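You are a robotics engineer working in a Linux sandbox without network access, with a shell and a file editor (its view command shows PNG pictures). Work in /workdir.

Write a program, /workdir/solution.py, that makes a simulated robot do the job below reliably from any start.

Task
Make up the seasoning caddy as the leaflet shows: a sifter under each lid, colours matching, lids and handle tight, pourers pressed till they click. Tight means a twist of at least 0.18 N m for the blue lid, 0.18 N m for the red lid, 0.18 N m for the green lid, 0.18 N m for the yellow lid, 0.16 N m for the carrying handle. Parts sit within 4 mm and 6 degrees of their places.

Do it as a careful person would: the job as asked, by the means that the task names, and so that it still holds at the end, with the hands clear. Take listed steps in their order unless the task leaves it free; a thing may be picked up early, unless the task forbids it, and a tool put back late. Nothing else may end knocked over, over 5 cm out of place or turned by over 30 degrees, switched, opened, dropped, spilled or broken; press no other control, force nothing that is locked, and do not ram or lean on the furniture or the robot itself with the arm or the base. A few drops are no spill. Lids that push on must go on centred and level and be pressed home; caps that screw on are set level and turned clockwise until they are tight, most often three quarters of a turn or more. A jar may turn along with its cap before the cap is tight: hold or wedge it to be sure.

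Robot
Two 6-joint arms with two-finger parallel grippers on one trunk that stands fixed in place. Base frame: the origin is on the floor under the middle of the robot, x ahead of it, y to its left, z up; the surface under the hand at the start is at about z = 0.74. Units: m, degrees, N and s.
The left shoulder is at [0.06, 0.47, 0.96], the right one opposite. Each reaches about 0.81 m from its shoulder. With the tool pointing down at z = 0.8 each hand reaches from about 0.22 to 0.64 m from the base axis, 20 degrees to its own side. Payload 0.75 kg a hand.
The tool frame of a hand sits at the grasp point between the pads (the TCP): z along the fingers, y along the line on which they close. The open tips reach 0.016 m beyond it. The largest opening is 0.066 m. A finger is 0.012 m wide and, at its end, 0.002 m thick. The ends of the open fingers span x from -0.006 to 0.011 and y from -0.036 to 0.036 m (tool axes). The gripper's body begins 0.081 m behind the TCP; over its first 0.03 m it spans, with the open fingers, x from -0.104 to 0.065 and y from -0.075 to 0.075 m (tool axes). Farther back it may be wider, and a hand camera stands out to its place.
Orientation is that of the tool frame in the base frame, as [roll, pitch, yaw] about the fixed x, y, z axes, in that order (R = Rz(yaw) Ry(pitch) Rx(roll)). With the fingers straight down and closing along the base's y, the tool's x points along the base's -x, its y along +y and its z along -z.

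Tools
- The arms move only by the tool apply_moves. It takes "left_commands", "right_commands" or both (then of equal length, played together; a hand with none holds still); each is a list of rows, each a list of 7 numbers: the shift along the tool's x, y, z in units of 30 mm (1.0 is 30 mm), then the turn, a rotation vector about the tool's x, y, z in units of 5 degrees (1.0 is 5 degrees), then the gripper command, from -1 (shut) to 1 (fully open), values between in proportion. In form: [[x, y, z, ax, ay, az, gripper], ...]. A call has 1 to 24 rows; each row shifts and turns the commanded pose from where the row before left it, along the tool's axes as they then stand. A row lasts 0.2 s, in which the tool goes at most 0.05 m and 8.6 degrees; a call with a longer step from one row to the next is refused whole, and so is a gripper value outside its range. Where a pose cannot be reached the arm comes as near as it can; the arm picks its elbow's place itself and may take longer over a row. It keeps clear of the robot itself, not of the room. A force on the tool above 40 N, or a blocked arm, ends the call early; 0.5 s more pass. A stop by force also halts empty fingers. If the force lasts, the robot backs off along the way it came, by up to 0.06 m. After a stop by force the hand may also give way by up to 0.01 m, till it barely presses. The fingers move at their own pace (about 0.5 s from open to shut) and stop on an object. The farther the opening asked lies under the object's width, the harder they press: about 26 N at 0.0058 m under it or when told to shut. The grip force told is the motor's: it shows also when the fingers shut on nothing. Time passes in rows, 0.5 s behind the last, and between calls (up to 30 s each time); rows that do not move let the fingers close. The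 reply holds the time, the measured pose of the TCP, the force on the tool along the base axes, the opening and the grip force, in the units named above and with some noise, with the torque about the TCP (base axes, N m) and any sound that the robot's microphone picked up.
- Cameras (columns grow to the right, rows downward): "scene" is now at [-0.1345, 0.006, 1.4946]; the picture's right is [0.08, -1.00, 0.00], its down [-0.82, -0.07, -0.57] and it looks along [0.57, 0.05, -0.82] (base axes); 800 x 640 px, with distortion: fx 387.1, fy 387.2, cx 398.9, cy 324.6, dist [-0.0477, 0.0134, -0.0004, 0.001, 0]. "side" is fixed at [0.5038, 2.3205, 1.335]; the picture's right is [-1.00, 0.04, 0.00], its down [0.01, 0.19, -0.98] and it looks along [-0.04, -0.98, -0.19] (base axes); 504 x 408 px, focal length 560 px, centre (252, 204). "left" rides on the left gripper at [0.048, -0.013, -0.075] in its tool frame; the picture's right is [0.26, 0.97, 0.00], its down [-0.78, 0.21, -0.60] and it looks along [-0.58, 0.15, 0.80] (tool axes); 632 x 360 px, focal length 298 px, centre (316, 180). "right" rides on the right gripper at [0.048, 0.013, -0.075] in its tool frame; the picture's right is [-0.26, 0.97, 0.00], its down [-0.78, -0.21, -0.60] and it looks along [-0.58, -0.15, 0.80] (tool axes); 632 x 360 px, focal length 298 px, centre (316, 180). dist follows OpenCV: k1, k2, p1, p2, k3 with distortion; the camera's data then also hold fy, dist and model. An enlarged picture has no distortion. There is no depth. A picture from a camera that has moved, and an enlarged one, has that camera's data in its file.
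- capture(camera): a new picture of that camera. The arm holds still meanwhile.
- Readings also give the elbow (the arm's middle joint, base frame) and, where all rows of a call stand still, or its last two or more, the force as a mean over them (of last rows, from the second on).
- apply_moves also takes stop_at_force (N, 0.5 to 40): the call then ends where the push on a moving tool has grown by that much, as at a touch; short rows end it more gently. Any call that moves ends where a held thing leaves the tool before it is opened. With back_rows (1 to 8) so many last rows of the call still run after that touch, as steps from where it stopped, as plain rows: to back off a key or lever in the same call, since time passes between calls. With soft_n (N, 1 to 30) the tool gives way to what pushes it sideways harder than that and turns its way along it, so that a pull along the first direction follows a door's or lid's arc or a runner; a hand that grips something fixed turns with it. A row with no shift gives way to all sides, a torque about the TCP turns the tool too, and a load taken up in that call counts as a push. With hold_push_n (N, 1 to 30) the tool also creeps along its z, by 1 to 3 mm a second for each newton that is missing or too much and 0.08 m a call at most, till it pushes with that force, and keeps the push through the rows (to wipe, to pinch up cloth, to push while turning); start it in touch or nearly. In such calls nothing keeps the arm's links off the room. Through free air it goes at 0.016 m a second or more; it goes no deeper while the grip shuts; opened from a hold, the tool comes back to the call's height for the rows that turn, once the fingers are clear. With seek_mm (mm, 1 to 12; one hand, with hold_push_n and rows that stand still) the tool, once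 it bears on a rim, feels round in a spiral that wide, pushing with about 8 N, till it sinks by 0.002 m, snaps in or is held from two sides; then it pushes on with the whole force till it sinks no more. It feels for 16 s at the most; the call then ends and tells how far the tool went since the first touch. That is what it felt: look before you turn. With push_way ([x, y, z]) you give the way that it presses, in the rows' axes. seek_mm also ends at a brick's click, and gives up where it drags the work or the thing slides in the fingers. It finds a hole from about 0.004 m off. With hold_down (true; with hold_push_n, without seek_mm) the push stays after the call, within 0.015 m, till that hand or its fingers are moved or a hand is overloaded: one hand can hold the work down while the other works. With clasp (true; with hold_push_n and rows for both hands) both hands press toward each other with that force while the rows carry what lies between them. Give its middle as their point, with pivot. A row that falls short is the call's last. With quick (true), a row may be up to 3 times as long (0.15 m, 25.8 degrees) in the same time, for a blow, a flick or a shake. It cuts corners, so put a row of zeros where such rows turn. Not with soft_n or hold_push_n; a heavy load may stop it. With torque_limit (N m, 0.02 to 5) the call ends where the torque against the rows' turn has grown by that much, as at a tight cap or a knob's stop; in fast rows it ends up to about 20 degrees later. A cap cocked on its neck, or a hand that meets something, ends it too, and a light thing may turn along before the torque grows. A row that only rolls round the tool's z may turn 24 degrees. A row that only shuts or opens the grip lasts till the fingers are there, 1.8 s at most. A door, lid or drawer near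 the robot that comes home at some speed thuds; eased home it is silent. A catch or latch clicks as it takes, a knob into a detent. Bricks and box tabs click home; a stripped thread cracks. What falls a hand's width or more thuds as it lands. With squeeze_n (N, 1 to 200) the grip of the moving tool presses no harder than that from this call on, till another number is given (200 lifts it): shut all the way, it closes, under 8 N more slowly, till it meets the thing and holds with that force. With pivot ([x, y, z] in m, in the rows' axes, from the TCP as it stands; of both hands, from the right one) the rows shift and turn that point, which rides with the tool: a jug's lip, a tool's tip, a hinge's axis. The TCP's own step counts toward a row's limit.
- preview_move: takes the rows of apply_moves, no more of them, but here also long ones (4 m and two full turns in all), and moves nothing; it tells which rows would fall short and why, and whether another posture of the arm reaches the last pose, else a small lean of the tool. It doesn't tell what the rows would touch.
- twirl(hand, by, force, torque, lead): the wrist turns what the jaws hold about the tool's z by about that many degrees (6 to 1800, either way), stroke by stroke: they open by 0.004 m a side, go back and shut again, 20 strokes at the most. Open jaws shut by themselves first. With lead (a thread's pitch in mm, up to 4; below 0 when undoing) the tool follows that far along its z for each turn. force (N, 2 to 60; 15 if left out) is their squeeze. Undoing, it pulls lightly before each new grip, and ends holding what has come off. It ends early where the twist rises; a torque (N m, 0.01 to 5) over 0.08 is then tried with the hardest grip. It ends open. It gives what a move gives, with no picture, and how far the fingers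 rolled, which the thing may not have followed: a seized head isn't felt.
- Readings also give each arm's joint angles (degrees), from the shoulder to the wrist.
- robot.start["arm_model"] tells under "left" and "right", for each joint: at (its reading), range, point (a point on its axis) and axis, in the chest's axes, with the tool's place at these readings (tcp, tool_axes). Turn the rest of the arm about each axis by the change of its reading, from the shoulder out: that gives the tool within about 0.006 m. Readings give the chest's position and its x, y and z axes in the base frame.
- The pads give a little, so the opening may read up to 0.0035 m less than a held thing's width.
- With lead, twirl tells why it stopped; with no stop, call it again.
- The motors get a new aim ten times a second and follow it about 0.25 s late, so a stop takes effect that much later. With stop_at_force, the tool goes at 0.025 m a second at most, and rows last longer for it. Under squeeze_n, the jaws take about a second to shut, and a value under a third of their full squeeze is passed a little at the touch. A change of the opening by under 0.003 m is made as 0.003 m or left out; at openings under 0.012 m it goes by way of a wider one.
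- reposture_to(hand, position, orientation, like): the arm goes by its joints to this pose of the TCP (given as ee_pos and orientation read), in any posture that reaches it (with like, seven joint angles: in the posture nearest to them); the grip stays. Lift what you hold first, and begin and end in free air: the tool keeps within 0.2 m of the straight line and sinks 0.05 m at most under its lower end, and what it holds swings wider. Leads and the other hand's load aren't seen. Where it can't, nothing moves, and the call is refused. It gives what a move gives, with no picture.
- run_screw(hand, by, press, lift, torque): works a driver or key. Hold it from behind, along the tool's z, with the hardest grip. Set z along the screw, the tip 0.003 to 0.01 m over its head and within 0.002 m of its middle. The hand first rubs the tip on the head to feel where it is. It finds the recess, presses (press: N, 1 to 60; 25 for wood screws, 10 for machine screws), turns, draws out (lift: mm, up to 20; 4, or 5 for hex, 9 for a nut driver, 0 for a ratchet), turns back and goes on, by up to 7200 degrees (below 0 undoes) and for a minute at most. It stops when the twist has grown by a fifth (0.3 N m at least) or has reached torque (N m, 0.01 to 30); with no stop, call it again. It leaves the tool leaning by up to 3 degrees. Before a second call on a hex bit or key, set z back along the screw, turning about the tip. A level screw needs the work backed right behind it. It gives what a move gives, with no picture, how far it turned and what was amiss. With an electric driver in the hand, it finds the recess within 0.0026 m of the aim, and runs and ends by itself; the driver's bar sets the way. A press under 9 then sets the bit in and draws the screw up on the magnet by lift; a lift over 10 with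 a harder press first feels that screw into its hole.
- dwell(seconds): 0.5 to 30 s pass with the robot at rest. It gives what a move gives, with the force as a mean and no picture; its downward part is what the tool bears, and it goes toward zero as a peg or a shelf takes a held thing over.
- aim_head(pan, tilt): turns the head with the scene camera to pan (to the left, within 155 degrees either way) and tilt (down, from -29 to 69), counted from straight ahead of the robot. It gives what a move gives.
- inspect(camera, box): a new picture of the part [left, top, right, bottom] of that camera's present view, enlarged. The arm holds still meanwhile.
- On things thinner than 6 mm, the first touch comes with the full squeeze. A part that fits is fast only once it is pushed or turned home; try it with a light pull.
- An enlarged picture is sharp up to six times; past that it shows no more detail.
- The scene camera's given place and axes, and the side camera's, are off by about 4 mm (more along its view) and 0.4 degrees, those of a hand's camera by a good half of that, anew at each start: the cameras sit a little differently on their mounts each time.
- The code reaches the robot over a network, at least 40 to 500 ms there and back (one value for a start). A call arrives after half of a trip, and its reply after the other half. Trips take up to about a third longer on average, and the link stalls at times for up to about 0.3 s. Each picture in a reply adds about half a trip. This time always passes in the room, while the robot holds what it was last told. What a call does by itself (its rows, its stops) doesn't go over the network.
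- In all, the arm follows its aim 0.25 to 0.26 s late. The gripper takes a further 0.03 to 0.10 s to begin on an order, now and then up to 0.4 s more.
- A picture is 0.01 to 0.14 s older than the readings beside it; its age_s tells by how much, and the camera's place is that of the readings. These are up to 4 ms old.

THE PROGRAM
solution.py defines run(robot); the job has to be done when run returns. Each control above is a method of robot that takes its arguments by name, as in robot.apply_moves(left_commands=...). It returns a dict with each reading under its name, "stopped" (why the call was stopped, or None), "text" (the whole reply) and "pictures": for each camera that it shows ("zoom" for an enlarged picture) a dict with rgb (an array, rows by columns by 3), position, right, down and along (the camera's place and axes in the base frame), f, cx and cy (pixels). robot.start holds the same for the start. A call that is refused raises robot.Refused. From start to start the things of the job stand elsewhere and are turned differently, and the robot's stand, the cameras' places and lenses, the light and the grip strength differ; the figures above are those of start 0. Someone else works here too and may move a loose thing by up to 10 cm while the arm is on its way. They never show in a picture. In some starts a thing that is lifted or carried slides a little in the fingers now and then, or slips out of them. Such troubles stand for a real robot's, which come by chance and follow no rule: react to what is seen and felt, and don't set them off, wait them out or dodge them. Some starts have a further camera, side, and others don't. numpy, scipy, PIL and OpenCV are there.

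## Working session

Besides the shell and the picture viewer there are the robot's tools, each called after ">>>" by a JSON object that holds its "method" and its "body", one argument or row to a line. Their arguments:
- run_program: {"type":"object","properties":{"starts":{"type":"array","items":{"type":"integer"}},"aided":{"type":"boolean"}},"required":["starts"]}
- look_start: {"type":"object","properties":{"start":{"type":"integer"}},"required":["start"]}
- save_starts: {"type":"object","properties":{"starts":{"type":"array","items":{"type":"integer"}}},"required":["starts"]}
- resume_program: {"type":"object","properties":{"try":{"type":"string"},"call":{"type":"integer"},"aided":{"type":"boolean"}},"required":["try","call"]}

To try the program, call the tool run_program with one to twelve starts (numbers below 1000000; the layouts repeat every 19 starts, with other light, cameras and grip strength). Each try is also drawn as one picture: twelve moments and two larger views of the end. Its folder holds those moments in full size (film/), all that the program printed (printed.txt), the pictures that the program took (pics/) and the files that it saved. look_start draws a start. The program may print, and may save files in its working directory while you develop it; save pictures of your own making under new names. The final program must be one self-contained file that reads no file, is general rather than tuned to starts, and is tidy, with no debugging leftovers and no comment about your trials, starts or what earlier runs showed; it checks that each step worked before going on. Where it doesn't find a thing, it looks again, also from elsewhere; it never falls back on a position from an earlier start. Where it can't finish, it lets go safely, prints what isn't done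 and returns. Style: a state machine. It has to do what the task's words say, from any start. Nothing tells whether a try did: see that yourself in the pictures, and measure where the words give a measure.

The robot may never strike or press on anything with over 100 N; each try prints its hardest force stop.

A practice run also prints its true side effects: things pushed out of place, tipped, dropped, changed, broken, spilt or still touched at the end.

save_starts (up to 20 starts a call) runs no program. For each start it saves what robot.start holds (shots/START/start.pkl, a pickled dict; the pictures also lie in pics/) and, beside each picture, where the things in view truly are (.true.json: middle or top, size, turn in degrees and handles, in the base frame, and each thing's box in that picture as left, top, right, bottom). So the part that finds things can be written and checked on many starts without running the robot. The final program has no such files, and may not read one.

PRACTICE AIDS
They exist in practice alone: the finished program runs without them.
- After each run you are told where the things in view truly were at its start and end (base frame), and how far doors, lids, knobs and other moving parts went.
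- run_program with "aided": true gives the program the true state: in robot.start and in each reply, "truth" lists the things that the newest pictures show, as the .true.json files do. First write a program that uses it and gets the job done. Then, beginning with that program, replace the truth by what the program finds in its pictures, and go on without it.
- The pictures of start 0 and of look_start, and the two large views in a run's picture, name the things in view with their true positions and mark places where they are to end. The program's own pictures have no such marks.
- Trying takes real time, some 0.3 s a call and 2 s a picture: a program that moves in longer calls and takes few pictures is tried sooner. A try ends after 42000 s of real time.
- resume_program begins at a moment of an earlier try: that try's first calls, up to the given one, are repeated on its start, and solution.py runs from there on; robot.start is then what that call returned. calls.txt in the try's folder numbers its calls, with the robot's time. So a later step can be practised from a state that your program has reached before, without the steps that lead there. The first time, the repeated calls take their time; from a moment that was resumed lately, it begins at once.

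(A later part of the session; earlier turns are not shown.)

View /workdir/runs/048_start63/film.png

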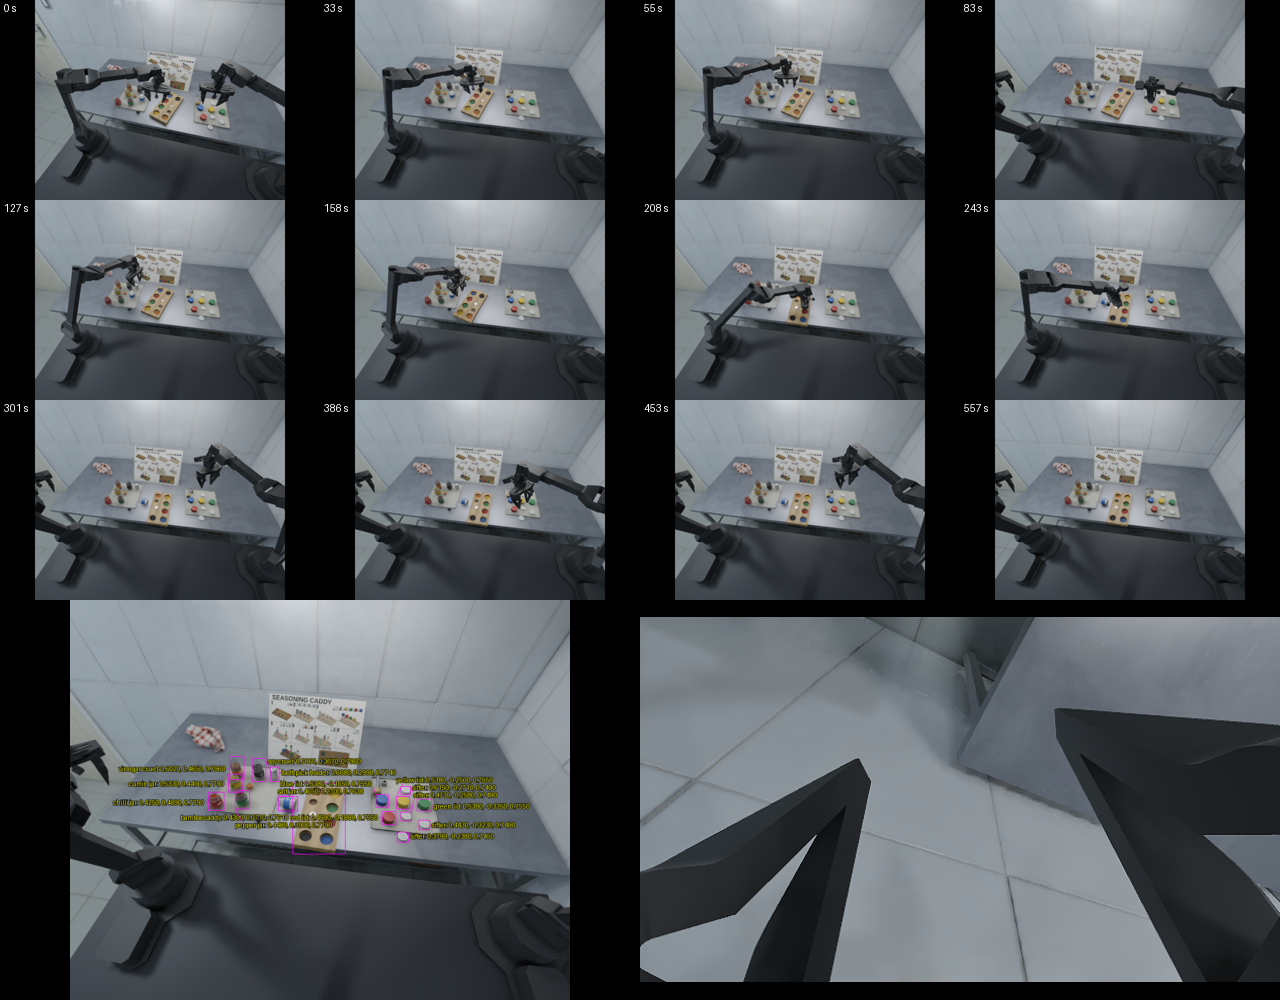

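```bash
cd /workdir && cat src/45_parts.py
```

```text
# ---------------------------------------------------------------- parts

def profile(*corners):
    """The outline of a turned piece from its foot up, given as (radius, height) in mm."""
    return 0.001 * np.array(corners, float).T


# The room that each kind of part takes up.
BULK = {
    "jar": profile((23, 0), (23, 52), (18.5, 56), (18.5, 70)),
    "cruet": profile((22, 0), (22, 72), (12, 90), (12, 104)),
    "holder": profile((15, 0), (15, 61)),
    "sifter": profile((18.7, 0), (18.7, 10)),
    "lid": profile((23.3, 0), (23.3, 22.6)),
    "pourer": profile((7, 0), (7, 8.9), (13, 9), (13, 20), (11, 22), (4, 22.1), (2.5, 40)),
    "handle": profile((7, 0), (7, 117.9), (9, 118), (17, 124), (17, 142), (13, 146)),
    "sleeve": profile((11.5, 0), (11.5, 23)),
    "stud": profile((11, 0), (11, 2), (4, 2.1), (4, 17)),
}
# The pieces of it that a camera makes out, with their colour (None: the part's own).
LOOKS = {
    "jar": [(None, profile((23.3, 19.8), (23.3, 45.9)))],
    "cruet": [(None, profile((22.3, 23.6), (22.3, 49.8)))],
    "holder": [("steel", profile((15, 0), (15, 57))), ("steel", profile((13, 60.5), (0, 60.5))),
               ("black", profile((3, 60.6), (0, 60.6)))],
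    "sifter": [(None, profile((18.5, 9.8), (0, 9.8))), ("steel", profile((0, 0), (18.7, 0), (18.7, 9.8), (0, 9.8)))],
    "lid": [(None, profile((0, 0), (23.3, 0), (23.3, 22.6), (0, 22.6))), ("steel", profile((22.8, 22.6), (0, 22.6)))],
    "pourer": [(None, profile((0, 0), (5.5, 0), (7, 1.5), (7, 9), (13, 9), (13, 20))),
               ("steel", profile((4, 22), (2.5, 40), (0, 40))), ("steel", profile((13, 20), (11, 22), (0, 22))),
               ("steel", profile((0, 0), (5.5, 0), (7, 1.5), (7, 9)))],
    "handle": [(None, profile((9, 118), (17, 124), (17, 142), (13, 146), (0, 146))),
               ("steel", profile((0, 0), (7, 0), (7, 118))), ("steel", profile((13, 146), (0, 146)))],
}
# The kinds that may rest on their sides.
LYING = ("pourer", "handle")
# The contrast from which a part counts as seen, and from which it does in the hand.
PLAIN, FAINT = 0.42, 0.36
# The match from which a part counts as found; grey ones have more look-alikes.
SURE = {"jar": 0.55, "cruet": 0.56, "lid": 0.55, "handle": 0.55, "holder": 0.62, "pourer": 0.66, "sifter": 0.7}


class Part(Outlined):
    """A turned part: where the middle of its foot is, and its axis from there to its top."""

    def __init__(self, kind, colour, p=(0, 0, 0), axis=UP):
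        self.kind, self.colour = kind, colour
        self.p, self.axis = np.array(p, float), unit(axis)
        self.radius, self.height = BULK[kind].max(1)

    def __str__(self):
        return self.kind if self.colour in ("steel", "white", "wood") else f"{self.colour} {self.kind}"

    @property
    def middle(self):
        return self.at(self.height / 2)

    @property
    def mark(self):
        """The middle of the piece by which it is best made out."""
        return self.at(LOOKS[self.kind][0][1][1].mean())

    @property
    def upright(self):
        return self.axis[2] > 0.7

    def at(self, height):
        return self.p + height * self.axis

    def posed(self, p, axis=UP, height=0.0):
        """The same part with this axis, and with the point at this height on it at p."""
        return Part(self.kind, self.colour, p - height * unit(axis), axis)

    def shifted(self, shift):
        return self.posed(self.p + shift, self.axis)

    def turned(self, R, height):
        """The same part turned about the point at this height on its axis."""
        return self.posed(self.at(height), R @ self.axis, height)

    def righted(self):
        """The same part turned upright about its mark."""
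        return self.posed(self.mark, UP, norm(self.mark - self.p))

    def into(self, p, R):
        """The same part in the frame at p with the axes R."""
        return self.posed((self.p - p) @ R, self.axis @ R)

    def out_of(self, p, R):
        """The same part, which is given in the frame at p with the axes R, in the base frame."""
        return self.posed(p + R @ self.p, R @ self.axis)

    def holds(self, points, shape, margin=0.0):
        """Whether points lie within a profile of the part, grown by a margin."""
        d = points - self.p
        z = d @ self.axis
        r = np.sqrt(np.maximum(np.sum(d * d, -1) - z * z, 0))
        return (r < np.interp(z, shape[1], shape[0]) + margin) & (z > shape[1, 0] - margin) & (z < shape[1, -1] + margin)

    def rings(self, step=1.0, count=16):
        """Rings of points on its surface, at each corner of its bulk and at most a step apart."""
        radii, heights = BULK[self.kind]
        z = np.union1d(heights, np.arange(0, self.height, step))
        ring = heading(np.arange(count) * 2 * np.pi / count) @ between(UP, self.axis).T
        return self.p + z[:, None, None] * self.axis + np.interp(z, heights, radii)[:, None, None] * ring

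    def hide_in(self, view, grow=3):
        rings = self.rings()
        for pair in zip(rings, rings[1:]):
            view.hide(np.vstack(pair), grow)

    def edges(self, eye):
        sight = eye - self.p
        height = sight @ self.axis
        u = unit(sight - height * self.axis)
        v, away = np.cross(self.axis, u), max(sight @ u, 1e-6)
        groups = []
        for colour, shape in LOOKS[self.kind]:
            rows = []
            r, z = shape
            dr, dz = unit(np.diff(shape).T).T
            for k in np.nonzero(r)[0]:
                angles = np.linspace(0, 2 * np.pi, int(12 + 1700 * r[k]), endpoint=False)
                out = np.outer(np.cos(angles), u) + np.outer(np.sin(angles), v)
                # A rim shows as an outline where just one of the faces that meet there faces the eye.
                below, above = ((dz[j] * (away * np.cos(angles) - r[k]) - dr[j] * (height - z[k])) / norm(sight)
                                if 0 <= j < len(dr) else -np.ones_like(angles) for j in (k - 1, k))
                least = 0.01 if 0 < k < len(dr) else 0.15
                for j, way, shown in ((k - 1, -1, (below > least) & (above < 0)), (k, 1, (above > least) & (below < 0))):
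                    rows += [(self.at(z[k]) + r[k] * o, way * (dr[j] * o + dz[j] * self.axis), np.cross(self.axis, o))
                             for o in out[shown]]
            for k in np.nonzero(dz > 0.1)[0]:
                slope = dr[k] / dz[k]
                c = (r[k] + slope * (height - z[k])) / away
                for o in [c * u + side * np.sqrt(1 - c * c) * v for side in (1, -1)] if abs(c) < 1 else []:
                    rows += [(self.at(z[k] + h) + (r[k] + slope * h) * o, -o, dr[k] * o + dz[k] * self.axis)
                             for h in np.arange(0.001, z[k + 1] - z[k], 0.0025 * norm(sight) / away)]
            if not rows:
                continue
            points, inward, along = np.array(rows).transpose(1, 0, 2)
            shown = np.ones(len(points), bool)
            if self.kind in LYING:
                to_eye = unit(eye - points)
                outward = unit(np.cross(to_eye, along))
                outward *= -np.sign(np.sum(outward * inward, 1))[:, None]
                run = np.arange(-0.04, 0.04, 0.001)
                rays = (points + 0.0008 * outward)[:, None] + to_eye[:, None] * run[:, None]
                shown = ~np.any(self.holds(rays, shape) | self.holds(rays, BULK[self.kind]) & (run > 0), 1)
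            if shown.any():
                groups.append((points[shown], inward[shown], along[shown], colour or self.colour))
        return groups


def width_at(part, height):
    return 2 * np.interp(height, *BULK[part.kind][::-1])


def fit_part(views, part, shift, lean, reaches=(0.003, 0.002, 0.001, 0.001)):
    """Fits a part's pose to its edges in some views.

    The columns of shift and lean span how far its middle is expected to be off and turned.
    Returns the part as fitted, and the share of its edges in sight that fit.
    """
    first, x = part, np.zeros(6)

    def moved(x):
        return first.posed(first.middle + shift @ x[:3], rot(lean @ x[3:]) @ first.axis, first.height / 2)

    for reach in reaches:
        sizes = [max(2.0, reach * view.scale(first.middle)) for view in views]
        traces = [part.trace(view, size) for view, size in zip(views, sizes)]

        def residual(x):
            now = moved(x)
            turn = between(part.axis, now.axis)
            return np.concatenate([misfit(view, now.p + (t[0] - part.p) @ turn.T, *t[1:3]) * min(1.0, 3 / size)
                                   for view, t, size in zip(views, traces, sizes)]), x
        x = gauss_newton(residual, x, 2, 0.6)[0]
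        fitting = np.sum(np.abs(residual(x)[0]) < 1.2)
        part = moved(x)
    return part, fitting / max(sum(t[3] for t in traces), 25)


def resting_poses(part, point, yaws):
    """Ways in which a part may rest with its thickest place over a point of the floor."""
    if part.kind == "pourer":
        return [part.posed(point + part.radius * UP, heading(yaw), 0.015) for yaw in yaws] + [part.posed(point)]
    if part.kind == "handle":
        return [part.posed(point + part.radius * UP, heading(yaw) + 0.04 * UP, 0.133) for yaw in yaws]
    return [part.posed(point)]


def fit_resting(views, part, reaches=(0.003, 0.002, 0.001, 0.001)):
    """Fits the pose of a part that is known to rest on a floor."""
    if not part.upright:
        lean = np.stack([5 * DEG * UP, 3 * DEG * np.cross(part.axis, UP), 0 * UP], 1)
        return fit_part(views, part, np.diag([0.004, 0.004, 0.001]), lean, reaches)
    return fit_part(views, part, np.diag([0.004, 0.004, 0.0003]), np.zeros((3, 3)), reaches)


def refine_resting(view, part, reach, turns):
    """A resting part fitted to a view, within reach of this pose and, if it lies, turned by one of these angles."""
    starts, fits = [part], []
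    if part.kind == "pourer" and not part.upright:
        # A pourer may rest tipped onto its spout or its plug, or be propped up by a tray's rim.
        starts = [part.posed(part.at(0.015), heading(bearing(part.axis)) + np.tan(tip * DEG) * UP, 0.015)
                  for tip in (0, -13, 13, -28, 31)]
    for start in starts:
        poses = [start] if start.upright else [start.turned(rot_z(turn), norm(start.mark - start.p)) for turn in turns]
        fits.append(fit_resting([view], search(view, poses, reach, 0.0015)[0])[0])
    return likeliest(view, fits)


def likeliest(view, poses):
    """Of some resting poses of a part, the one for which a view bears out most edges; a tipped one needs more."""
    def evidence(pose):
        return (pose.match(view) - 0.55) * pose.in_sight(view) - (0 if pose.upright else 15 * abs(pose.axis[2]))
    return max(filter(None, poses), key=evidence, default=None)


def find_resting(view, part, floor):
    """The pose that a view bears out best for a part that rests on one of these floor points; or None."""
    centre = floor.mean(0)
    shifts = floor - centre
    yaws = np.arange(0, 360, 6 if part.kind == "handle" else 20) * DEG
    poses = resting_poses(part, centre, yaws)
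    scores = np.zeros((len(poses), len(shifts)))
    colour = blur(likeness(view.rgb, part.colour) * (1 - view.hidden), 0.002 * view.scale(centre))
    for k, pose in enumerate(poses):
        points, inward = pose.edges(view.p)[0][:2]
        likely = sample(colour, view.project((points + 0.003 * inward)[::6] + shifts[:, None])).mean(1) > 0.2
        if likely.any():
            scores[k, likely] = pose.contrast(view, shifts[likely], 0.0025, 3)
    fits, least = [], 0.6 * scores.max()
    while len(fits) < 8 and scores.max() > least:
        k, j = np.unravel_index(scores.argmax(), scores.shape)
        fits.append(refine_resting(view, poses[k].shifted(shifts[j]), 0.003, yaws[1] * np.array([-0.5, 0, 0.5])))
        similar = [pose.axis @ poses[k].axis > np.cos(25 * DEG) for pose in poses]
        scores[np.ix_(similar, norm(shifts - shifts[j]) < 0.008)] = 0
    return likeliest(view, fits)
```

```bash
cd /workdir && cat src/60_plan.py
```

```text
# ---------------------------------------------------------------- planning

# How a part is gripped: at which heights along it, how far the fingertips reach past its axis there,
# and at which angles in degrees between the fingers and that axis. The best choices come first.
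Grip = namedtuple("Grip", "heights overlap angles")
GRIPS = {
    "jar": Grip((0.043,), 0.008, (20, 30, 40, 10, 0)),
    "cruet": Grip((0.062,), 0.008, (20, 30, 40, 10, 0)),
    "holder": Grip((0.045,), 0.008, (20, 30, 40, 10, 0)),
    "sifter": Grip((0.007,), 0.0035, (0, 10, 20, 30, 40, -20, -35)),
    "lid": Grip((0.014, 0.0175), 0.008, (0, 10, 20, 30, 40, -20, -35)),
    "pourer": Grip((0.016,), 0.005, (30, 45, 20, 55, 65, 75, 90, -45, -55, -65)),
    "handle": Grip((0.133,), 0.008, (-70, -60, -80, -90, -100, 0, 10)),
}
# Further grips that serve to move a part to another spot.
RELAY_GRIPS = GRIPS | {"handle": Grip((0.09, 0.11, 0.06, 0.035), 0.004, (90, 75, 105, 60, 120, -90, -75, -105, -60, -120))}
JAR_HOLD = Grip((0.027, 0.024), 0.007, (50, 57, 64))
TURNS = {"lid": Grip((0.014,), 0.008, (0, 10, 20, 30)), "handle": Grip((0.134,), 0.008, (0, 10, 20))}
PRESS = Grip((0.022,), 0.0, (0, 10, 20, 30))
TIGHTEN = Grip((0.016, 0.018), 0.007, (20, 30, 40, 50))
# Walls beside the caddy's wells that the fingers can pinch: middle, direction and thickness.
Wall = namedtuple("Wall", "x y yaw width")
WALLS = [Wall(x, -0.038, 90 * DEG, 0.0236) for x in (0.0, -0.072, 0.072)] + [Wall(0.05, 0.0656, 0.0, 0.0188)]
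# Where both hands reach all of the caddy: near the robot, lengthwise, its jars toward the right hand.
WORK_POSE, WORK_LEEWAY = np.array([0.38, 0.08, -8 * DEG]), np.array([0.025, 0.025, 6 * DEG])

Grasp = namedtuple("Grasp", "height overlap angle")
Stance = namedtuple("Stance", "cost hand grasp p R q opening")


def grasps(grip):
    return [Grasp(height, grip.overlap, angle * DEG) for height in grip.heights for angle in grip.angles]


def grasp_point(part, grasp, R):
    """Where the TCP lies when the tool, with the axes R, grips the part so."""
    return part.at(grasp.height) - R @ [FINGER_X, 0, TIP - grasp.overlap]


def clearance(part, stance):
    """How far a hand must rise from a stance for its fingertips to be well over the part."""
    return part.rings()[..., 2].max() + 0.018 - (stance.p + TIP * stance.R[:, 2])[2]


def grasp_axes(part, grasp, spin):
    frame = np.eye(3) if part.upright else rot_z(bearing(part.axis)) @ rot_y(np.pi / 2)
    return between(frame[:, 2], part.axis) @ frame @ hand_axes(spin, grasp.angle)


def strain(q):
    """What speaks against a posture: an arm near its stretch, and a wrist near its limits."""
    limits = np.r_[q[2] - 45 * DEG, q[4] - 22 * DEG, 112 * DEG - q[4], 70 * DEG - abs(q[3]), 140 * DEG - abs(q[5])]
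    return np.maximum(-limits, 0) @ [0.15, 0.15, 0.1, 0.02, 0.02] / DEG


def crowding(relief, points, margins=(0.012, 0.008, 0.006, 0.004, 0.002), costs=(0, 0.3, 0.8, 2, 6)):
    """What speaks against having these points where they are; infinite if they touch something."""
    return next((cost for margin, cost in zip(margins, costs) if relief.clears(points, margin)), np.inf)


def finger_crowding(relief, point, points):
    """The crowding of fingers that grip at a point. Where there is no other way, they may brush a tray's rim."""
    past = relief.past_rim(point, points)
    cost = crowding(relief, points) if past < 0 else np.inf
    if cost == np.inf and -0.006 < past < RIM / 2 and points[:, 2].min() > TRAY_FLOOR + 0.002:
        return 12 + 1000 * past + crowding(relief, np.maximum(points, (-1, -1, Tray.LEVEL + 0.002)))
    return cost


def stance_at(hand, relief, part, grasp, R, rise, near=WRIST_DOWN):
    """The stance in which a hand with the axes R grips a part and can rise straight up; None if it cannot."""
    p, R = hand.placing(part.p, R, part.axis) if hand.held else (grasp_point(part, grasp, R), R)
    q = hand.solve(p, R, near, 2 * DEG)
    top = None if q is None else hand.solve(p + rise * UP, R, q, 0.5 * DEG)
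    if top is None:
        return None
    cost = strain(q) + crowding(relief, hand.body(q) - 0.005 * UP, (0.024, 0.016, 0.01), (0, 0.5, 2))
    cost += 3 * sum(alike(R, axes) for axes in hand.mishaps)
    width = width_at(part, grasp.height)
    best = (np.inf, None)
    for gap, penalty in ((0.016, 0), (0.011, 0.6), (0.007, 2)):
        if cost + penalty < best[0]:
            points = p + fingers(width + gap) @ R.T + 0.001 * UP
            best = min(best, (cost + penalty + finger_crowding(relief, part.at(grasp.height), points), width + gap),
                       key=lambda option: option[0])
    return Stance(best[0], hand, grasp, p, R, q, best[1]) if best[1] else None


def stances(hand, relief, part, grasp, rise, step=10 * DEG):
    """The stances for a grasp all round a part, best first."""
    key, found = (hand, part, grasp, rise, step), []
    if key in relief.stances:
        return relief.stances[key]
    for spin in np.arange(0, 2 * np.pi, step):
        R = grasp_axes(part, grasp, spin)
        # Fingers that close level, or nearly, keep a lying part from rolling away.
        roll = abs(np.arcsin(R[2, 1]))
        stance = roll < 35 * DEG and (part.upright or R[2, 2] < 0) and stance_at(hand, relief, part, grasp, R, rise)
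        if stance:
            found.append(stance._replace(cost=stance.cost + 4 * roll + 0.2 * abs(stance.q[5])))
    return relief.stances.setdefault(key, sorted(found, key=lambda stance: stance.cost))


def awkwardness(grip, grasp):
    """What speaks against a grasp wherever it is made: how far down it stands among the grip's choices."""
    return 0.4 * grip.angles.index(round(grasp.angle / DEG)) + 0.8 * grip.heights.index(grasp.height)


def plan_pick(hands, relief, part, grip):
    """Stances in which to take hold of a part, best first."""
    found = [stance._replace(cost=stance.cost + awkwardness(grip, grasp))
             for hand in hands for grasp in grasps(grip) for stance in stances(hand, relief, part, grasp, 0.04)[:2]]
    return sorted(found, key=lambda stance: stance.cost)


def plan_transfer(hands, relief, part, target, grips=GRIPS):
    """The cost and the pair of stances that best pick a part up and set it down as target; or None."""
    best = (np.inf, None, None)
    for pick in plan_pick(hands, relief, part, grips[part.kind]):
        for place in stances(pick.hand, relief, target, pick.grasp, 0.035)[:4] if pick.cost < best[0] else []:
            cost = pick.cost + place.cost + 0.2 * norm(place.q - pick.q)
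            best = min(best, (cost, pick, place), key=lambda option: option[0])
    return best if best[1] else None


def free_spots(world, relief, part, toward):
    """The part set down on bare, flat places, those nearest to a point first."""
    front = world.edge.p[0] + 0.05
    floor = world.floor(level_grid((front, -0.5), (0.6, 0.7), TABLE, 0.04).reshape(-1, 3))
    rooms = {z: relief.bare_room(z + 0.001) for z in (TABLE, TRAY_FLOOR)}
    for point in floor[np.argsort(norm(floor - at_height(toward, TABLE)))]:
        for spot in resting_poses(part, point, np.arange(0, 360, 60) * DEG):
            core = np.linspace(spot.p, spot.at(spot.height), 8)
            if rooms[point[2]][relief.cells(core)].min() > part.radius + 0.018 and core[:, 0].min() > front - 0.001:
                yield spot


def plan_relay(world, hands, relief, part, target):
    """The cost and the stances of a transfer to a spot from which a hand can seat the part, and that spot; or None."""
    options = []
    for giver in hands:
        toward = np.array([0.38, (giver.shoulder[1] + target.p[1]) / 2])
        spots = free_spots(world, relief, part, toward) if plan_pick([giver], relief, part, RELAY_GRIPS[part.kind]) else []
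        for spot in itertools.islice(spots, 30):
            second = plan_transfer(hands, relief, spot, target)
            first = second and plan_transfer([giver], relief, part, spot, RELAY_GRIPS)
            if first:
                options.append((first[0] + second[0], *first[1:], spot))
    return min(options, key=lambda option: option[0], default=None)


def sweeps(hand, relief, part, grasp, step):
    """Runs of stances in which a hand turns an upright part clockwise, by a step from each to the next."""
    runs = []
    for spin in np.arange(0, -4 * np.pi, -step):
        last = runs[-1][-1].q if runs and runs[-1] else WRIST_DOWN
        stance = stance_at(hand, relief, part, grasp, grasp_axes(part, grasp, spin), 0.025, last)
        if stance and runs and (not runs[-1] or np.abs(stance.q - last).max() < 3 * step):
            runs[-1].append(stance)
        else:
            runs.append([])
    return [run for run in runs if len(run) > 1]


def swept(run):
    """The angle through which a run of stances turns."""
    return sum(norm(rot_vector(b.R @ a.R.T)) for a, b in itertools.pairwise(run))


def plan_stroke(hands, relief, part):
    """The longest easy run of stances that turns a part clockwise; or None."""
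    best = (0.0, None)
    for hand, grasp in itertools.product(hands, grasps(TURNS[part.kind])):
        for run in sweeps(hand, relief, part, grasp, 7.5 * DEG):
            worth = (len(run) - 1) / (4 + np.mean([stance.cost for stance in run]))
            best = max(best, (worth, run), key=lambda option: option[0])
    return best[1]


def gap_between(a, b, opening_a, opening_b):
    """The least distance between two hands in these stances."""
    first, second = (s.hand.points(s.q, opening) for s, opening in ((a, opening_a), (b, opening_b)))
    return cKDTree(first).query(second, distance_upper_bound=0.05)[0].min()


def plan_tightening(hands, relief, jar, lid):
    """A stance that holds a jar, a short run of stances in which the other hand turns its lid, and the cost."""
    best = (np.inf, None, None)
    width = 2 * jar.radius
    for holder, turner in itertools.permutations(hands):
        holds = [stance for grasp in grasps(JAR_HOLD) for stance in stances(holder, relief, jar, grasp, 0.055, 4 * DEG)[:8]]
        runs = [run[k:k + 5] for grasp in grasps(TIGHTEN) if holds
                for run in sweeps(turner, relief, lid, grasp, 5 * DEG) for k in range(len(run) - 4)]
        runs = {(run[0].grasp, round(run[0].q[5], 3)): run for run in runs}.values()
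        pairs = [(hold.cost + awkwardness(JAR_HOLD, hold.grasp) + awkwardness(TIGHTEN, run[0].grasp)
                  + np.mean([stance.cost for stance in run]), hold, run) for hold in holds for run in runs]
        for cost, hold, run in sorted(pairs, key=lambda pair: pair[0]):
            if cost >= best[0]:
                break
            if unit(hold.R[:2, 2]) @ unit(run[2].R[:2, 2]) < -0.7:
                gap = min(gap_between(hold, stance, width, stance.opening) for stance in run[::2])
                cost += 400 * max(0.015 - gap, 0) if gap > 0.0065 else np.inf
                best = min(best, (cost, hold, run), key=lambda option: option[0])
    return best if best[1] else None


def raised(hand, q, z):
    """Joint readings with the TCP lifted to this height, drawn toward the shoulder as far as that needs."""
    p, R = hand.pose(q)
    outward = heading(q[0])
    options = (hand.solve(at_height(p, z) - back * outward, R, q) for back in np.arange(0, 0.2, 0.005))
    return q if z <= p[2] else next((found for found in options if found is not None), None)


def viewpoint(relief, stance, point, height):
    """Joint readings at least this high over a stance from which the camera sees a point well; or None."""
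    hand, lean = stance.hand, rot_vector(between(-UP, stance.R[:, 2]))
    for less, z, share in itertools.product((0, 0.4, 0.8), height + np.arange(0, 0.12, 0.012), (1.0, 0.6, 0.0)):
        p, R = stance.p + z * UP, rot(-less * lean) @ stance.R
        # The point is to show midway between the fingers, and not beyond their tips.
        x, y, _ = (point - p) @ R
        shift = np.linalg.lstsq(R[:2, :2].T, [share * max(x + 0.008, 0), y], rcond=0.2)[0]
        q = hand.solve(p + np.r_[shift, 0], R, stance.q)
        if q is not None and hand.frames(q, point) and relief.clears(hand.points(q, OPEN), 0.008, 0.008):
            return q
    return None


def plan_lookouts(world, hand):
    """Spots all over a hand's half of the table, each with joint readings from which its camera sees it."""
    found = []
    for y, x in itertools.product(-hand.side * np.array([0.0, 0.2, 0.4, 0.6]), (0.34, 0.58)):
        spot = np.array([x, y + world.caddy.p[1] / 2, TABLE])
        lens, axes = hand.mount()
        for tilt in (-20, -10, 0, 15):
            R = hand_axes(bearing(spot - hand.shoulder), tilt * DEG)
            q = hand.solve(spot - 0.36 * R @ axes @ unit([0, -0.15, 1]) - R @ lens, R, margin=3 * DEG)
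            if q is not None:
                found.append((spot, q))
                break
    return found


def plan_route(hand, relief, start, end, opening, others=None):
    """Joint readings to pass, up, across and down, that keep a hand and its load clear of things; or None."""
    tree = None if others is None else cKDTree(others)

    def gap(points):
        return np.inf if tree is None else tree.query(points, distance_upper_bound=0.05)[0].min()

    def passable(a, b, margin, above):
        count = int(max(norm(hand.pose(a)[0] - hand.pose(b)[0]) / 0.012, np.abs(a - b).max() / (5 * DEG))) + 2
        for q in np.linspace(a, b, count)[1:-1]:
            points = hand.points(q, opening)
            if not relief.clears(points, margin, above) or gap(points) < least_gap:
                return False
            if hand.held and hand.held.kind in ("jar", "cruet", "holder"):
                if hand.carried(hand.pose(q)).axis[2] < np.cos(14 * DEG):
                    return False
        return True

    least_gap = min(0.03, *(0.8 * gap(hand.points(q, opening)) for q in (start, end)))
    low, high = sorted(hand.pose(q)[0][2] for q in (start, end))
    for z in np.arange(low, max(high, 1.1), 0.025):
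        a, b = raised(hand, start, z), raised(hand, end, z)
        if a is not None and b is not None and passable(a, b, 0.016, 0.015):
            if passable(start, a, 0.002, 0.0) and passable(b, end, 0.002, 0.0):
                return [start, a, b, end]
    return None


def work_cost(world, x, y, yaw):
    """What speaks against working on the caddy at these poses: distance from WORK_POSE, and overhang."""
    off = np.stack([x - WORK_POSE[0], y - WORK_POSE[1], wrap(yaw - WORK_POSE[2])], -1) / WORK_LEEWAY
    front = x - np.abs(np.cos(yaw)) * Caddy.HALF[0] - np.abs(np.sin(yaw)) * Caddy.HALF[1]
    return np.sum(off * off, -1) + (np.maximum(world.edge.p[0] - front, 0) / 0.025) ** 4


def plan_slide(world):
    """Poses through which the caddy slides to where it is best worked on; None if it stands well enough."""
    here = world.caddy.state
    if work_cost(world, *here) < 1.5:
        return None
    steps = np.array([0.01, 0.01, 5 * DEG])
    counts = np.array([41, 41, 72])
    index = np.indices(counts).reshape(3, -1).T
    poses = here + (index - counts // 2) * steps
    rim = np.array([row[0] for row in rectangle_edges(Caddy.HALF, 0.015)] + list(box(*zip(-Caddy.HALF, Caddy.HALF), (0, 0), 1)))
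    relief = Relief(world, caddy=False)
    bare = relief.bare_room(TABLE + 0.002)
    room = np.empty(len(poses))
    for k, yaw in enumerate(poses[:counts[2], 2]):
        room[k::counts[2]] = bare[relief.cells(poses[k::counts[2], None] + rim @ rot_z(yaw).T)].min(1)
    room = np.minimum(room, poses[:, 0] - world.edge.p[0] - 0.06)
    toll = 1 + 8 * np.exp(-np.maximum(room, -0.01) / 0.005)
    start = np.ravel_multi_index(counts // 2, counts)
    usable = room >= min(0.003, room[start] - 0.002)
    links = []
    for move in itertools.product((-1, 0, 1), repeat=3):
        a = np.nonzero(usable)[0]
        to = index[a] + move
        b = np.ravel_multi_index(to.T, counts, mode=("clip", "clip", "wrap"))
        keep = usable[b] & (a != b)
        links.append(((toll[a] + toll[b])[keep] * norm(move * steps * [1, 1, 0.13]), a[keep], b[keep]))
    length, a, b = (np.concatenate(column) for column in zip(*links))
    way, before = csgraph.dijkstra(csr_matrix((length, (a, b)), (len(poses),) * 2), indices=start, return_predecessors=True)
    cost = work_cost(world, *poses.T) + 200 * np.maximum(0.02 - room, 0)
    goal = np.argmin(cost + 3 * way)
    if cost[start] < cost[goal] + 1.5:
        return None
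    path = [goal]
    while path[-1] != start:
        path.append(before[path[-1]])
    path = poses[path[::-1]]
    path[:, 2] = np.unwrap(path[:, 2])
    path[1:-1] = (path[:-2] + path[1:-1] + path[2:]) / 3
    return [Caddy(*pose) for pose in path]


def pinch_pose(caddy, wall, flip, angle):
    R = hand_axes(caddy.yaw + wall.yaw + flip, angle)
    return caddy.at(wall.x, wall.y, -0.003) - R @ [FINGER_X, 0, TIP - 0.0055], R


def plan_pinch(world, hands, path):
    """The hand and the pinch that take the caddy farthest along a path, and how many of its poses that is."""
    around, loaded = Relief(world, caddy=False), Relief(world)
    best = (0.0, None, None, 0)
    for hand, wall, flip, angle in itertools.product(hands, WALLS, (0, np.pi), np.array([0, 12, 24, 36]) * DEG):
        qs = []
        for caddy in path:
            p, R = pinch_pose(caddy, wall, flip, angle)
            q = hand.solve(p, R, qs[-1] if qs else WRIST_DOWN, 2 * DEG)
            if q is None or hand.solve(p + 0.04 * UP, R, q) is None or not around.clears(hand.body(q), 0.016, 0.008):
                break
            qs.append(q)
        if len(qs) > min(3, len(path) - 1) and loaded.clears(hand.points(qs[0], wall.width + 0.016) + 0.012 * UP, 0.004):
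            worth = len(qs) / (4 + 50 * np.hypot(wall.x, wall.y) + 3 * angle + np.mean([strain(q) for q in qs]))
            best = max(best, (worth, hand, (wall, flip, angle), len(qs)), key=lambda option: option[0])
    return best[1:]
```

```bash
cd /workdir && cat src/50_hand.py
```

```text
# ---------------------------------------------------------------- hands

def box(xs, ys, zs, step=0.012):
    """Points that fill the faces of a box."""
    axes = [np.linspace(a, b, int(np.ceil((b - a) / step)) + 1) for a, b in (xs, ys, zs)]
    points = np.array(list(itertools.product(*axes)))
    return points[np.any((points == points.min(0)) | (points == points.max(0)), 1)]


TIP = 0.016
FINGER_X = 0.0025
# A finger's sections from its tip up: height over the tip, half its width, and where its two faces lie.
FINGER = np.array([[0.0, 0.0052, 0.0, 0.002], [0.052, 0.0215, 0.0045, 0.019], [0.063, 0.031, 0.0055, 0.023],
                   [0.095, 0.024, 0.008, 0.023]])
BODY = np.vstack([box((-0.024, 0.024), (-0.076, 0.076), (-0.104, -0.077)),
                  box((-0.035, 0.03), (-0.032, 0.032), (-0.23, -0.104)),
                  box((-0.037, 0.027), (-0.024, 0.024), (-0.014, 0.014)) @ rot_y(-27 * DEG) + [-0.072, 0, -0.126],
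                  box((0.024, 0.066), (-0.026, 0.026), (-0.097, -0.071))])


def finger_points(opening, side):
    """Points on the edges and faces of one finger, in the tool frame."""
    heights = np.r_[np.arange(0, 0.03, 0.003), np.arange(0.03, FINGER[-1, 0], 0.008)]
    half, *faces = (np.interp(heights, FINGER[:, 0], FINGER[:, k]) for k in (1, 2, 3))
    return np.vstack([np.stack([FINGER_X + x * half, side * (opening / 2 + face), TIP - heights], 1)
                      for x in (-1, 0, 1) for face in faces])


@functools.cache
def fingers(opening):
    return np.vstack([finger_points(opening, 1), finger_points(opening, -1)])


class Hand(Arm):
    """An arm with its camera."""

    def __init__(self, robot, name):
        super().__init__(robot, name)
        self.gain = None
        self.sightings = []
        self.held = self.grasp = None
        self.mishaps = []
        self.picture_offset = self.pose_in(robot.start["pictures"][name])[0] - chain(self.q)[0]
        self.rest = self.solve(np.array([0.22, -0.66 * self.side, 1.05]), hand_axes(-50 * DEG * self.side))

    def body(self, q):
        """Points on the gripper's body and under the forearm, at these joint readings."""
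        p, R = self.pose(q)
        joints = self.shoulder + chain(q)[2]
        return np.vstack([p + BODY @ R.T, np.linspace(joints[2], p - TOOL * R[:, 2], 20) - 0.05 * UP])

    def points(self, q, opening):
        """Points on the whole hand and on what it holds."""
        p, R = self.pose(q)
        load = self.held.rings(0.012).reshape(-1, 3) if self.held else np.zeros((0, 3))
        return np.vstack([self.body(q), p + np.vstack([fingers(opening), load]) @ R.T])

    # -- camera

    def pose_in(self, picture):
        """The tool's pose from the shoulder, as the motors told it when the picture was taken."""
        view = View(picture)
        R = view.R @ self.lens_axes.T
        return view.p - R @ self.lens - self.shoulder, R

    def look(self):
        picture = self.robot.capture(camera=self.name)["pictures"][self.name]
        p, R = self.pose_in(picture)
        q = inverse(p - self.picture_offset, R, self.q)
        self.q = self.q if q is None else q
        if self.gain is None:
            self.gain = ROOM_GREY / np.percentile(picture["rgb"].reshape(-1, 3), 60, axis=0)
        view = View(picture, self.camera(), self.gain)
        self.hide_fingers(view)
        return view

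    def hide_fingers(self, view):
        p, R = self.pose()
        for side in (1, -1):
            points = finger_points(self.width + 0.002, side)
            view.hide(p + points[points[:, 2] > -0.03] @ R.T, 2)
            view.hide(p + points[(points[:, 2] < -0.02) & (points[:, 2] > -0.06)] @ R.T, 2)

    def hide_in(self, view):
        p, R = self.pose()
        self.hide_fingers(view)
        view.hide(p + BODY[BODY[:, 2] > -0.15] @ R.T, 4)

    def frames(self, q, point):
        """Whether a point lies well inside the camera's picture at these joint readings."""
        place, axes = self.camera(q)
        ray = (point - place) @ axes
        return bool(np.all(np.abs(ray[:2]) < ray[2] * np.array([0.8, 0.45])))

    def sighting_poses(self, caddy, count):
        """Joint readings from which the camera sees the caddy, as unlike one another as can be."""
        random = np.random.default_rng(0)
        corners = caddy.place(np.array([[x, y, 0] for x in (-0.11, 0.11) for y in (-0.05, 0.05)]))
        lens, axes = self.mount()
        body = BODY[::7]
        toward = bearing(caddy.p - self.shoulder)
        options = []
        for _ in range(6000):
            way, tilt, roll = random.uniform([-1.5, -10 * DEG, -1.6], [1.5, 35 * DEG, 1.6])
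            R = hand_axes(toward + way, tilt) @ rot_z(roll)
            sight = unit((R @ axes) @ [*random.uniform([-0.35, -0.25], [0.35, 0.1]), 1])
            p = caddy.p - random.uniform(0.24, 0.42) * sight - R @ lens
            points = p + body @ R.T
            if p[2] < 0.92 or p[2] > 1.08 or p[0] < 0.25 or points[:, 0].max() > caddy.p[0] + 0.08:
                continue
            q = self.solve(p, R, margin=8 * DEG)
            if q is not None and abs(q[3]) < 60 * DEG:
                def rays(c):
                    place, turn = self.camera(q, c)
                    return (unit(corners - place) @ turn).ravel()
                c = self.calibration
                options.append((q, np.stack([rays(c + step) - rays(c) for step in np.diag(CALIBRATION_SPREAD)], 1)))
                if len(options) == 120:
                    break
        info, chosen = 1e-6 * np.eye(len(CALIBRATION_SPREAD)), []
        for _ in range(min(count, len(options))):
            q, J = options.pop(int(np.argmax([np.linalg.slogdet(info + J.T @ J)[1] for _, J in options])))
            info += J.T @ J
            chosen.append(q)
        tour = [self.q]
        while chosen:
            tour.append(chosen.pop(int(np.argmin([np.abs(q - tour[-1]).max() for q in chosen]))))
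        return tour[1:]

    def sight(self, caddy):
        """Adds a view of the caddy, whose place is known, to the calibration. False if it is not made out."""
        view = self.look()
        for _ in range(1 if self.sightings else 2):
            seen, _ = search_caddy(view, caddy.p, 0.08, caddy.yaw + np.arange(-12, 13, 2) * DEG)
            if not self.sightings:
                self.gain = BAMBOO / seen.colour(view)
                view.rgb = view.raw * np.float32(self.gain)
        view = view.moved(np.r_[0, 0, caddy.yaw - seen.yaw, caddy.p - seen.p], seen.p)
        view, edges, share = register(view, caddy)
        if share < 0.6 or len(edges[0]) < 120:
            return False
        self.sightings.append((self.q, view, edges))
        self.refit()
        return True

    def calibrate(self, caddy):
        """Looks at the caddy, whose place is known, from several poses, and goes back to rest."""
        self.sightings = []
        for q in self.sighting_poses(caddy, 8):
            self.swing(q)
            self.sight(caddy)
        self.swing(self.rest)
        if len(self.sightings) < 6 or self.refit() > 0.6:
            raise Trouble(f"the {self.name} hand's views of the caddy do not agree")
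        self.gain = BAMBOO / np.median([caddy.colour(view) for _, view, _ in self.sightings], 0)
        self.sightings = []

    def refit(self):
        """Fits the calibration to all sightings. Returns the scatter that is left, in pixels."""
        def residual(c):
            data = []
            for q, view, edges in self.sightings:
                view.p, view.R = self.camera(q, c)
                data.append(misfit(view, *edges))
            return np.concatenate(data), 3 * c / CALIBRATION_SPREAD
        self.calibration = gauss_newton(residual, self.calibration, 3)[0]
        return residual(self.calibration)[0].std()

    # -- moves

    def run(self, qs, **options):
        """Follows these joint readings to their end."""
        if qs is None:
            raise Trouble(f"the {self.name} hand cannot reach")
        stopped = qs and self.follow(qs, **options)
        if stopped:
            raise Trouble(f"the {self.name} hand was stopped: {stopped}")

    def move(self, p, R=None, step=0.03, **options):
        qs = self.line(p, R, step)
        self.run(qs and [self.sparing_waist(q, self.working_point(self.pose(q))) for q in qs], **options)

    def settle(self, p, R):
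        """Moves to a pose near by, and again while the joints come to rest too far from it."""
        for slack in (1.0, 1.2, 1.5, 2.0, 2.0):
            self.move(p, R, step=0.012)
            off = self.working_point(self.pose()) - self.working_point((p, R))
            if norm(off[:2]) < 0.0008 * slack and abs(off[2]) < 0.0015 * slack:
                break

    def working_point(self, pose):
        return self.carried(pose).p if self.held else pose[0]

    def parked(self):
        return np.abs(self.q - self.rest).max() < 5 * DEG

    def rise(self, height):
        """Goes straight up by this height, or as much of it as the arm reaches."""
        for share in (1.0, 0.75, 0.5, 0.25):
            qs = self.line(self.pose()[0] + share * height * UP)
            if qs:
                return self.run(qs)

    def ease(self):
        """Stops pushing and twisting, where it stands."""
        self.follow([self.q], free=False)

    def close_on(self, width, **options):
        """Shuts the fingers, and checks that they have met something of this width."""
        self.grip(0.0, **options)
        if not width - 0.0045 < self.width < width + 0.002:
            raise Trouble(f"the {self.name} hand's fingers stopped at {1000 * self.width:.1f} mm, not {1000 * width:.1f}")

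    def release(self, opening):
        self.held = None
        self.grip(opening)

    def twist(self):
        """The clockwise torque that the wrist's roll puts on an upright axis, the joint's friction included."""
        axis = self.pose()[1][:, 2]
        return self.torque @ axis / axis[2]

    def stroke(self, run, cap, push, limit):
        """Goes back to the first of a run of stances, grips a cap, turns it through them and lets go.

        With a limit, it turns by some 20 degrees at a time, till the twist has twice been over that.
        Returns how often it was.
        """
        grasp = run[0].grasp
        qs = self.path([(grasp_point(cap, grasp, stance.R), stance.R) for stance in run], run[0].q)
        self.run(qs and qs[:np.argmin(norm(qs - self.q))][::-1])
        self.settle(*self.pose(qs[0]))
        self.close_on(width_at(cap, grasp.height))
        over = 0
        for rows in np.array_split(qs[1:], max(1, round(swept(run) / (20 * DEG))) if limit else 1):
            self.run(list(rows), force=-push * UP, free=False)
            over += bool(limit and self.twist() > limit)
            if over == 2:
                break
        self.ease()
        self.release(run[0].opening)
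        return over

    def withdraw(self):
        """Stops pushing, lets go of all but a part that it carries, and rises."""
        self.ease()
        if not self.held and self.opening < self.width + 0.002:
            self.grip(min(self.width + 0.012, OPEN))
        self.rise(0.05 if self.held else 0.08)

    # -- what it holds

    def take(self, part, grasp):
        """Closes the fingers on a part; they draw it to the middle between them."""
        self.close_on(width_at(part, grasp.height))
        held = part.into(*self.pose())
        self.held = held.posed(held.at(grasp.height) * [1, 0, 1], held.axis * [1, 0, 1], grasp.height)
        self.grasp = grasp

    def carried(self, pose=None):
        """The held part, where it is with the tool at this pose."""
        return self.held.out_of(*(pose or self.pose()))

    def has_load(self):
        return self.width > width_at(self.held, self.grasp.height) - 0.008

    def check_load(self):
        if not self.has_load():
            raise Trouble(f"the {self.held} has left the {self.name} hand")

    def see_load(self, view):
        """Finds out from a view how the held part now lies in the fingers. False if it has slid or turned in them."""
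        self.check_load()
        (p, R), last, height = self.pose(), self.carried(), self.grasp.height
        across = np.cross(last.axis, R[:, 1])
        # A part that hangs straight down slides along its axis; one that was picked up lying, any way.
        spread = np.array([0.004, 0.003, 4 * DEG] if last.kind in LYING else [0.004, 0.0012, 2 * DEG])
        lean = R * [DEG, spread[2] - DEG, DEG]

        def toll(shifts, turn):
            """How much plainer the part must show for such a slide to be believed."""
            off = np.hypot(np.hypot(shifts @ last.axis / spread[0], shifts @ across / spread[1]), turn / spread[2])
            return 0.02 * off + 0.08 * np.clip(off - 0.4, 0, 0.6)

        shifts = level_grid((-0.018, -0.009), (0.0091, 0.0091), 0, 0.0015).reshape(-1, 3) @ [last.axis, across, 0 * UP]
        turns = np.arange(-24, 25, 3) * DEG
        poses = [last.turned(rot(turn * R[:, 1]), height) for turn in turns]
        scores = np.array([pose.contrast(view, shifts, 0.0012, 2) - toll(shifts, turn) for pose, turn in zip(poses, turns)])
        starts = [last]
        for _ in range(4):
            k, j = np.unravel_index(scores.argmax(), scores.shape)
            starts.append(poses[k].shifted(shifts[j]))
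            scores[np.ix_(np.abs(turns - turns[k]) < 4 * DEG, norm(shifts - shifts[j]) < 0.003)] = -1
        fits = [fit_part([view], start, R * [0.0015, 0.0007, 0.0015], lean, (0.002, 0.001, 0.001))[0] for start in starts]
        part = max(fits, key=lambda fit: fit.clarity(view) - toll(fit.at(height) - last.at(height),
                                                                  angle_between(fit.axis, last.axis)))
        if part.clarity(view) < FAINT:
            raise Trouble(f"the {self.held} is not made out in the {self.name} hand")
        self.held = part.into(p, R)
        return norm(part.at(height) - last.at(height)) < 0.004 and angle_between(part.axis, last.axis) < 4 * DEG

    def placing(self, foot, near, axis=UP):
        """The tool pose nearest to the axes `near` that puts the held part's foot there, along this axis."""
        R = between(near @ self.held.axis, axis) @ near
        return foot - R @ self.held.p, R
```

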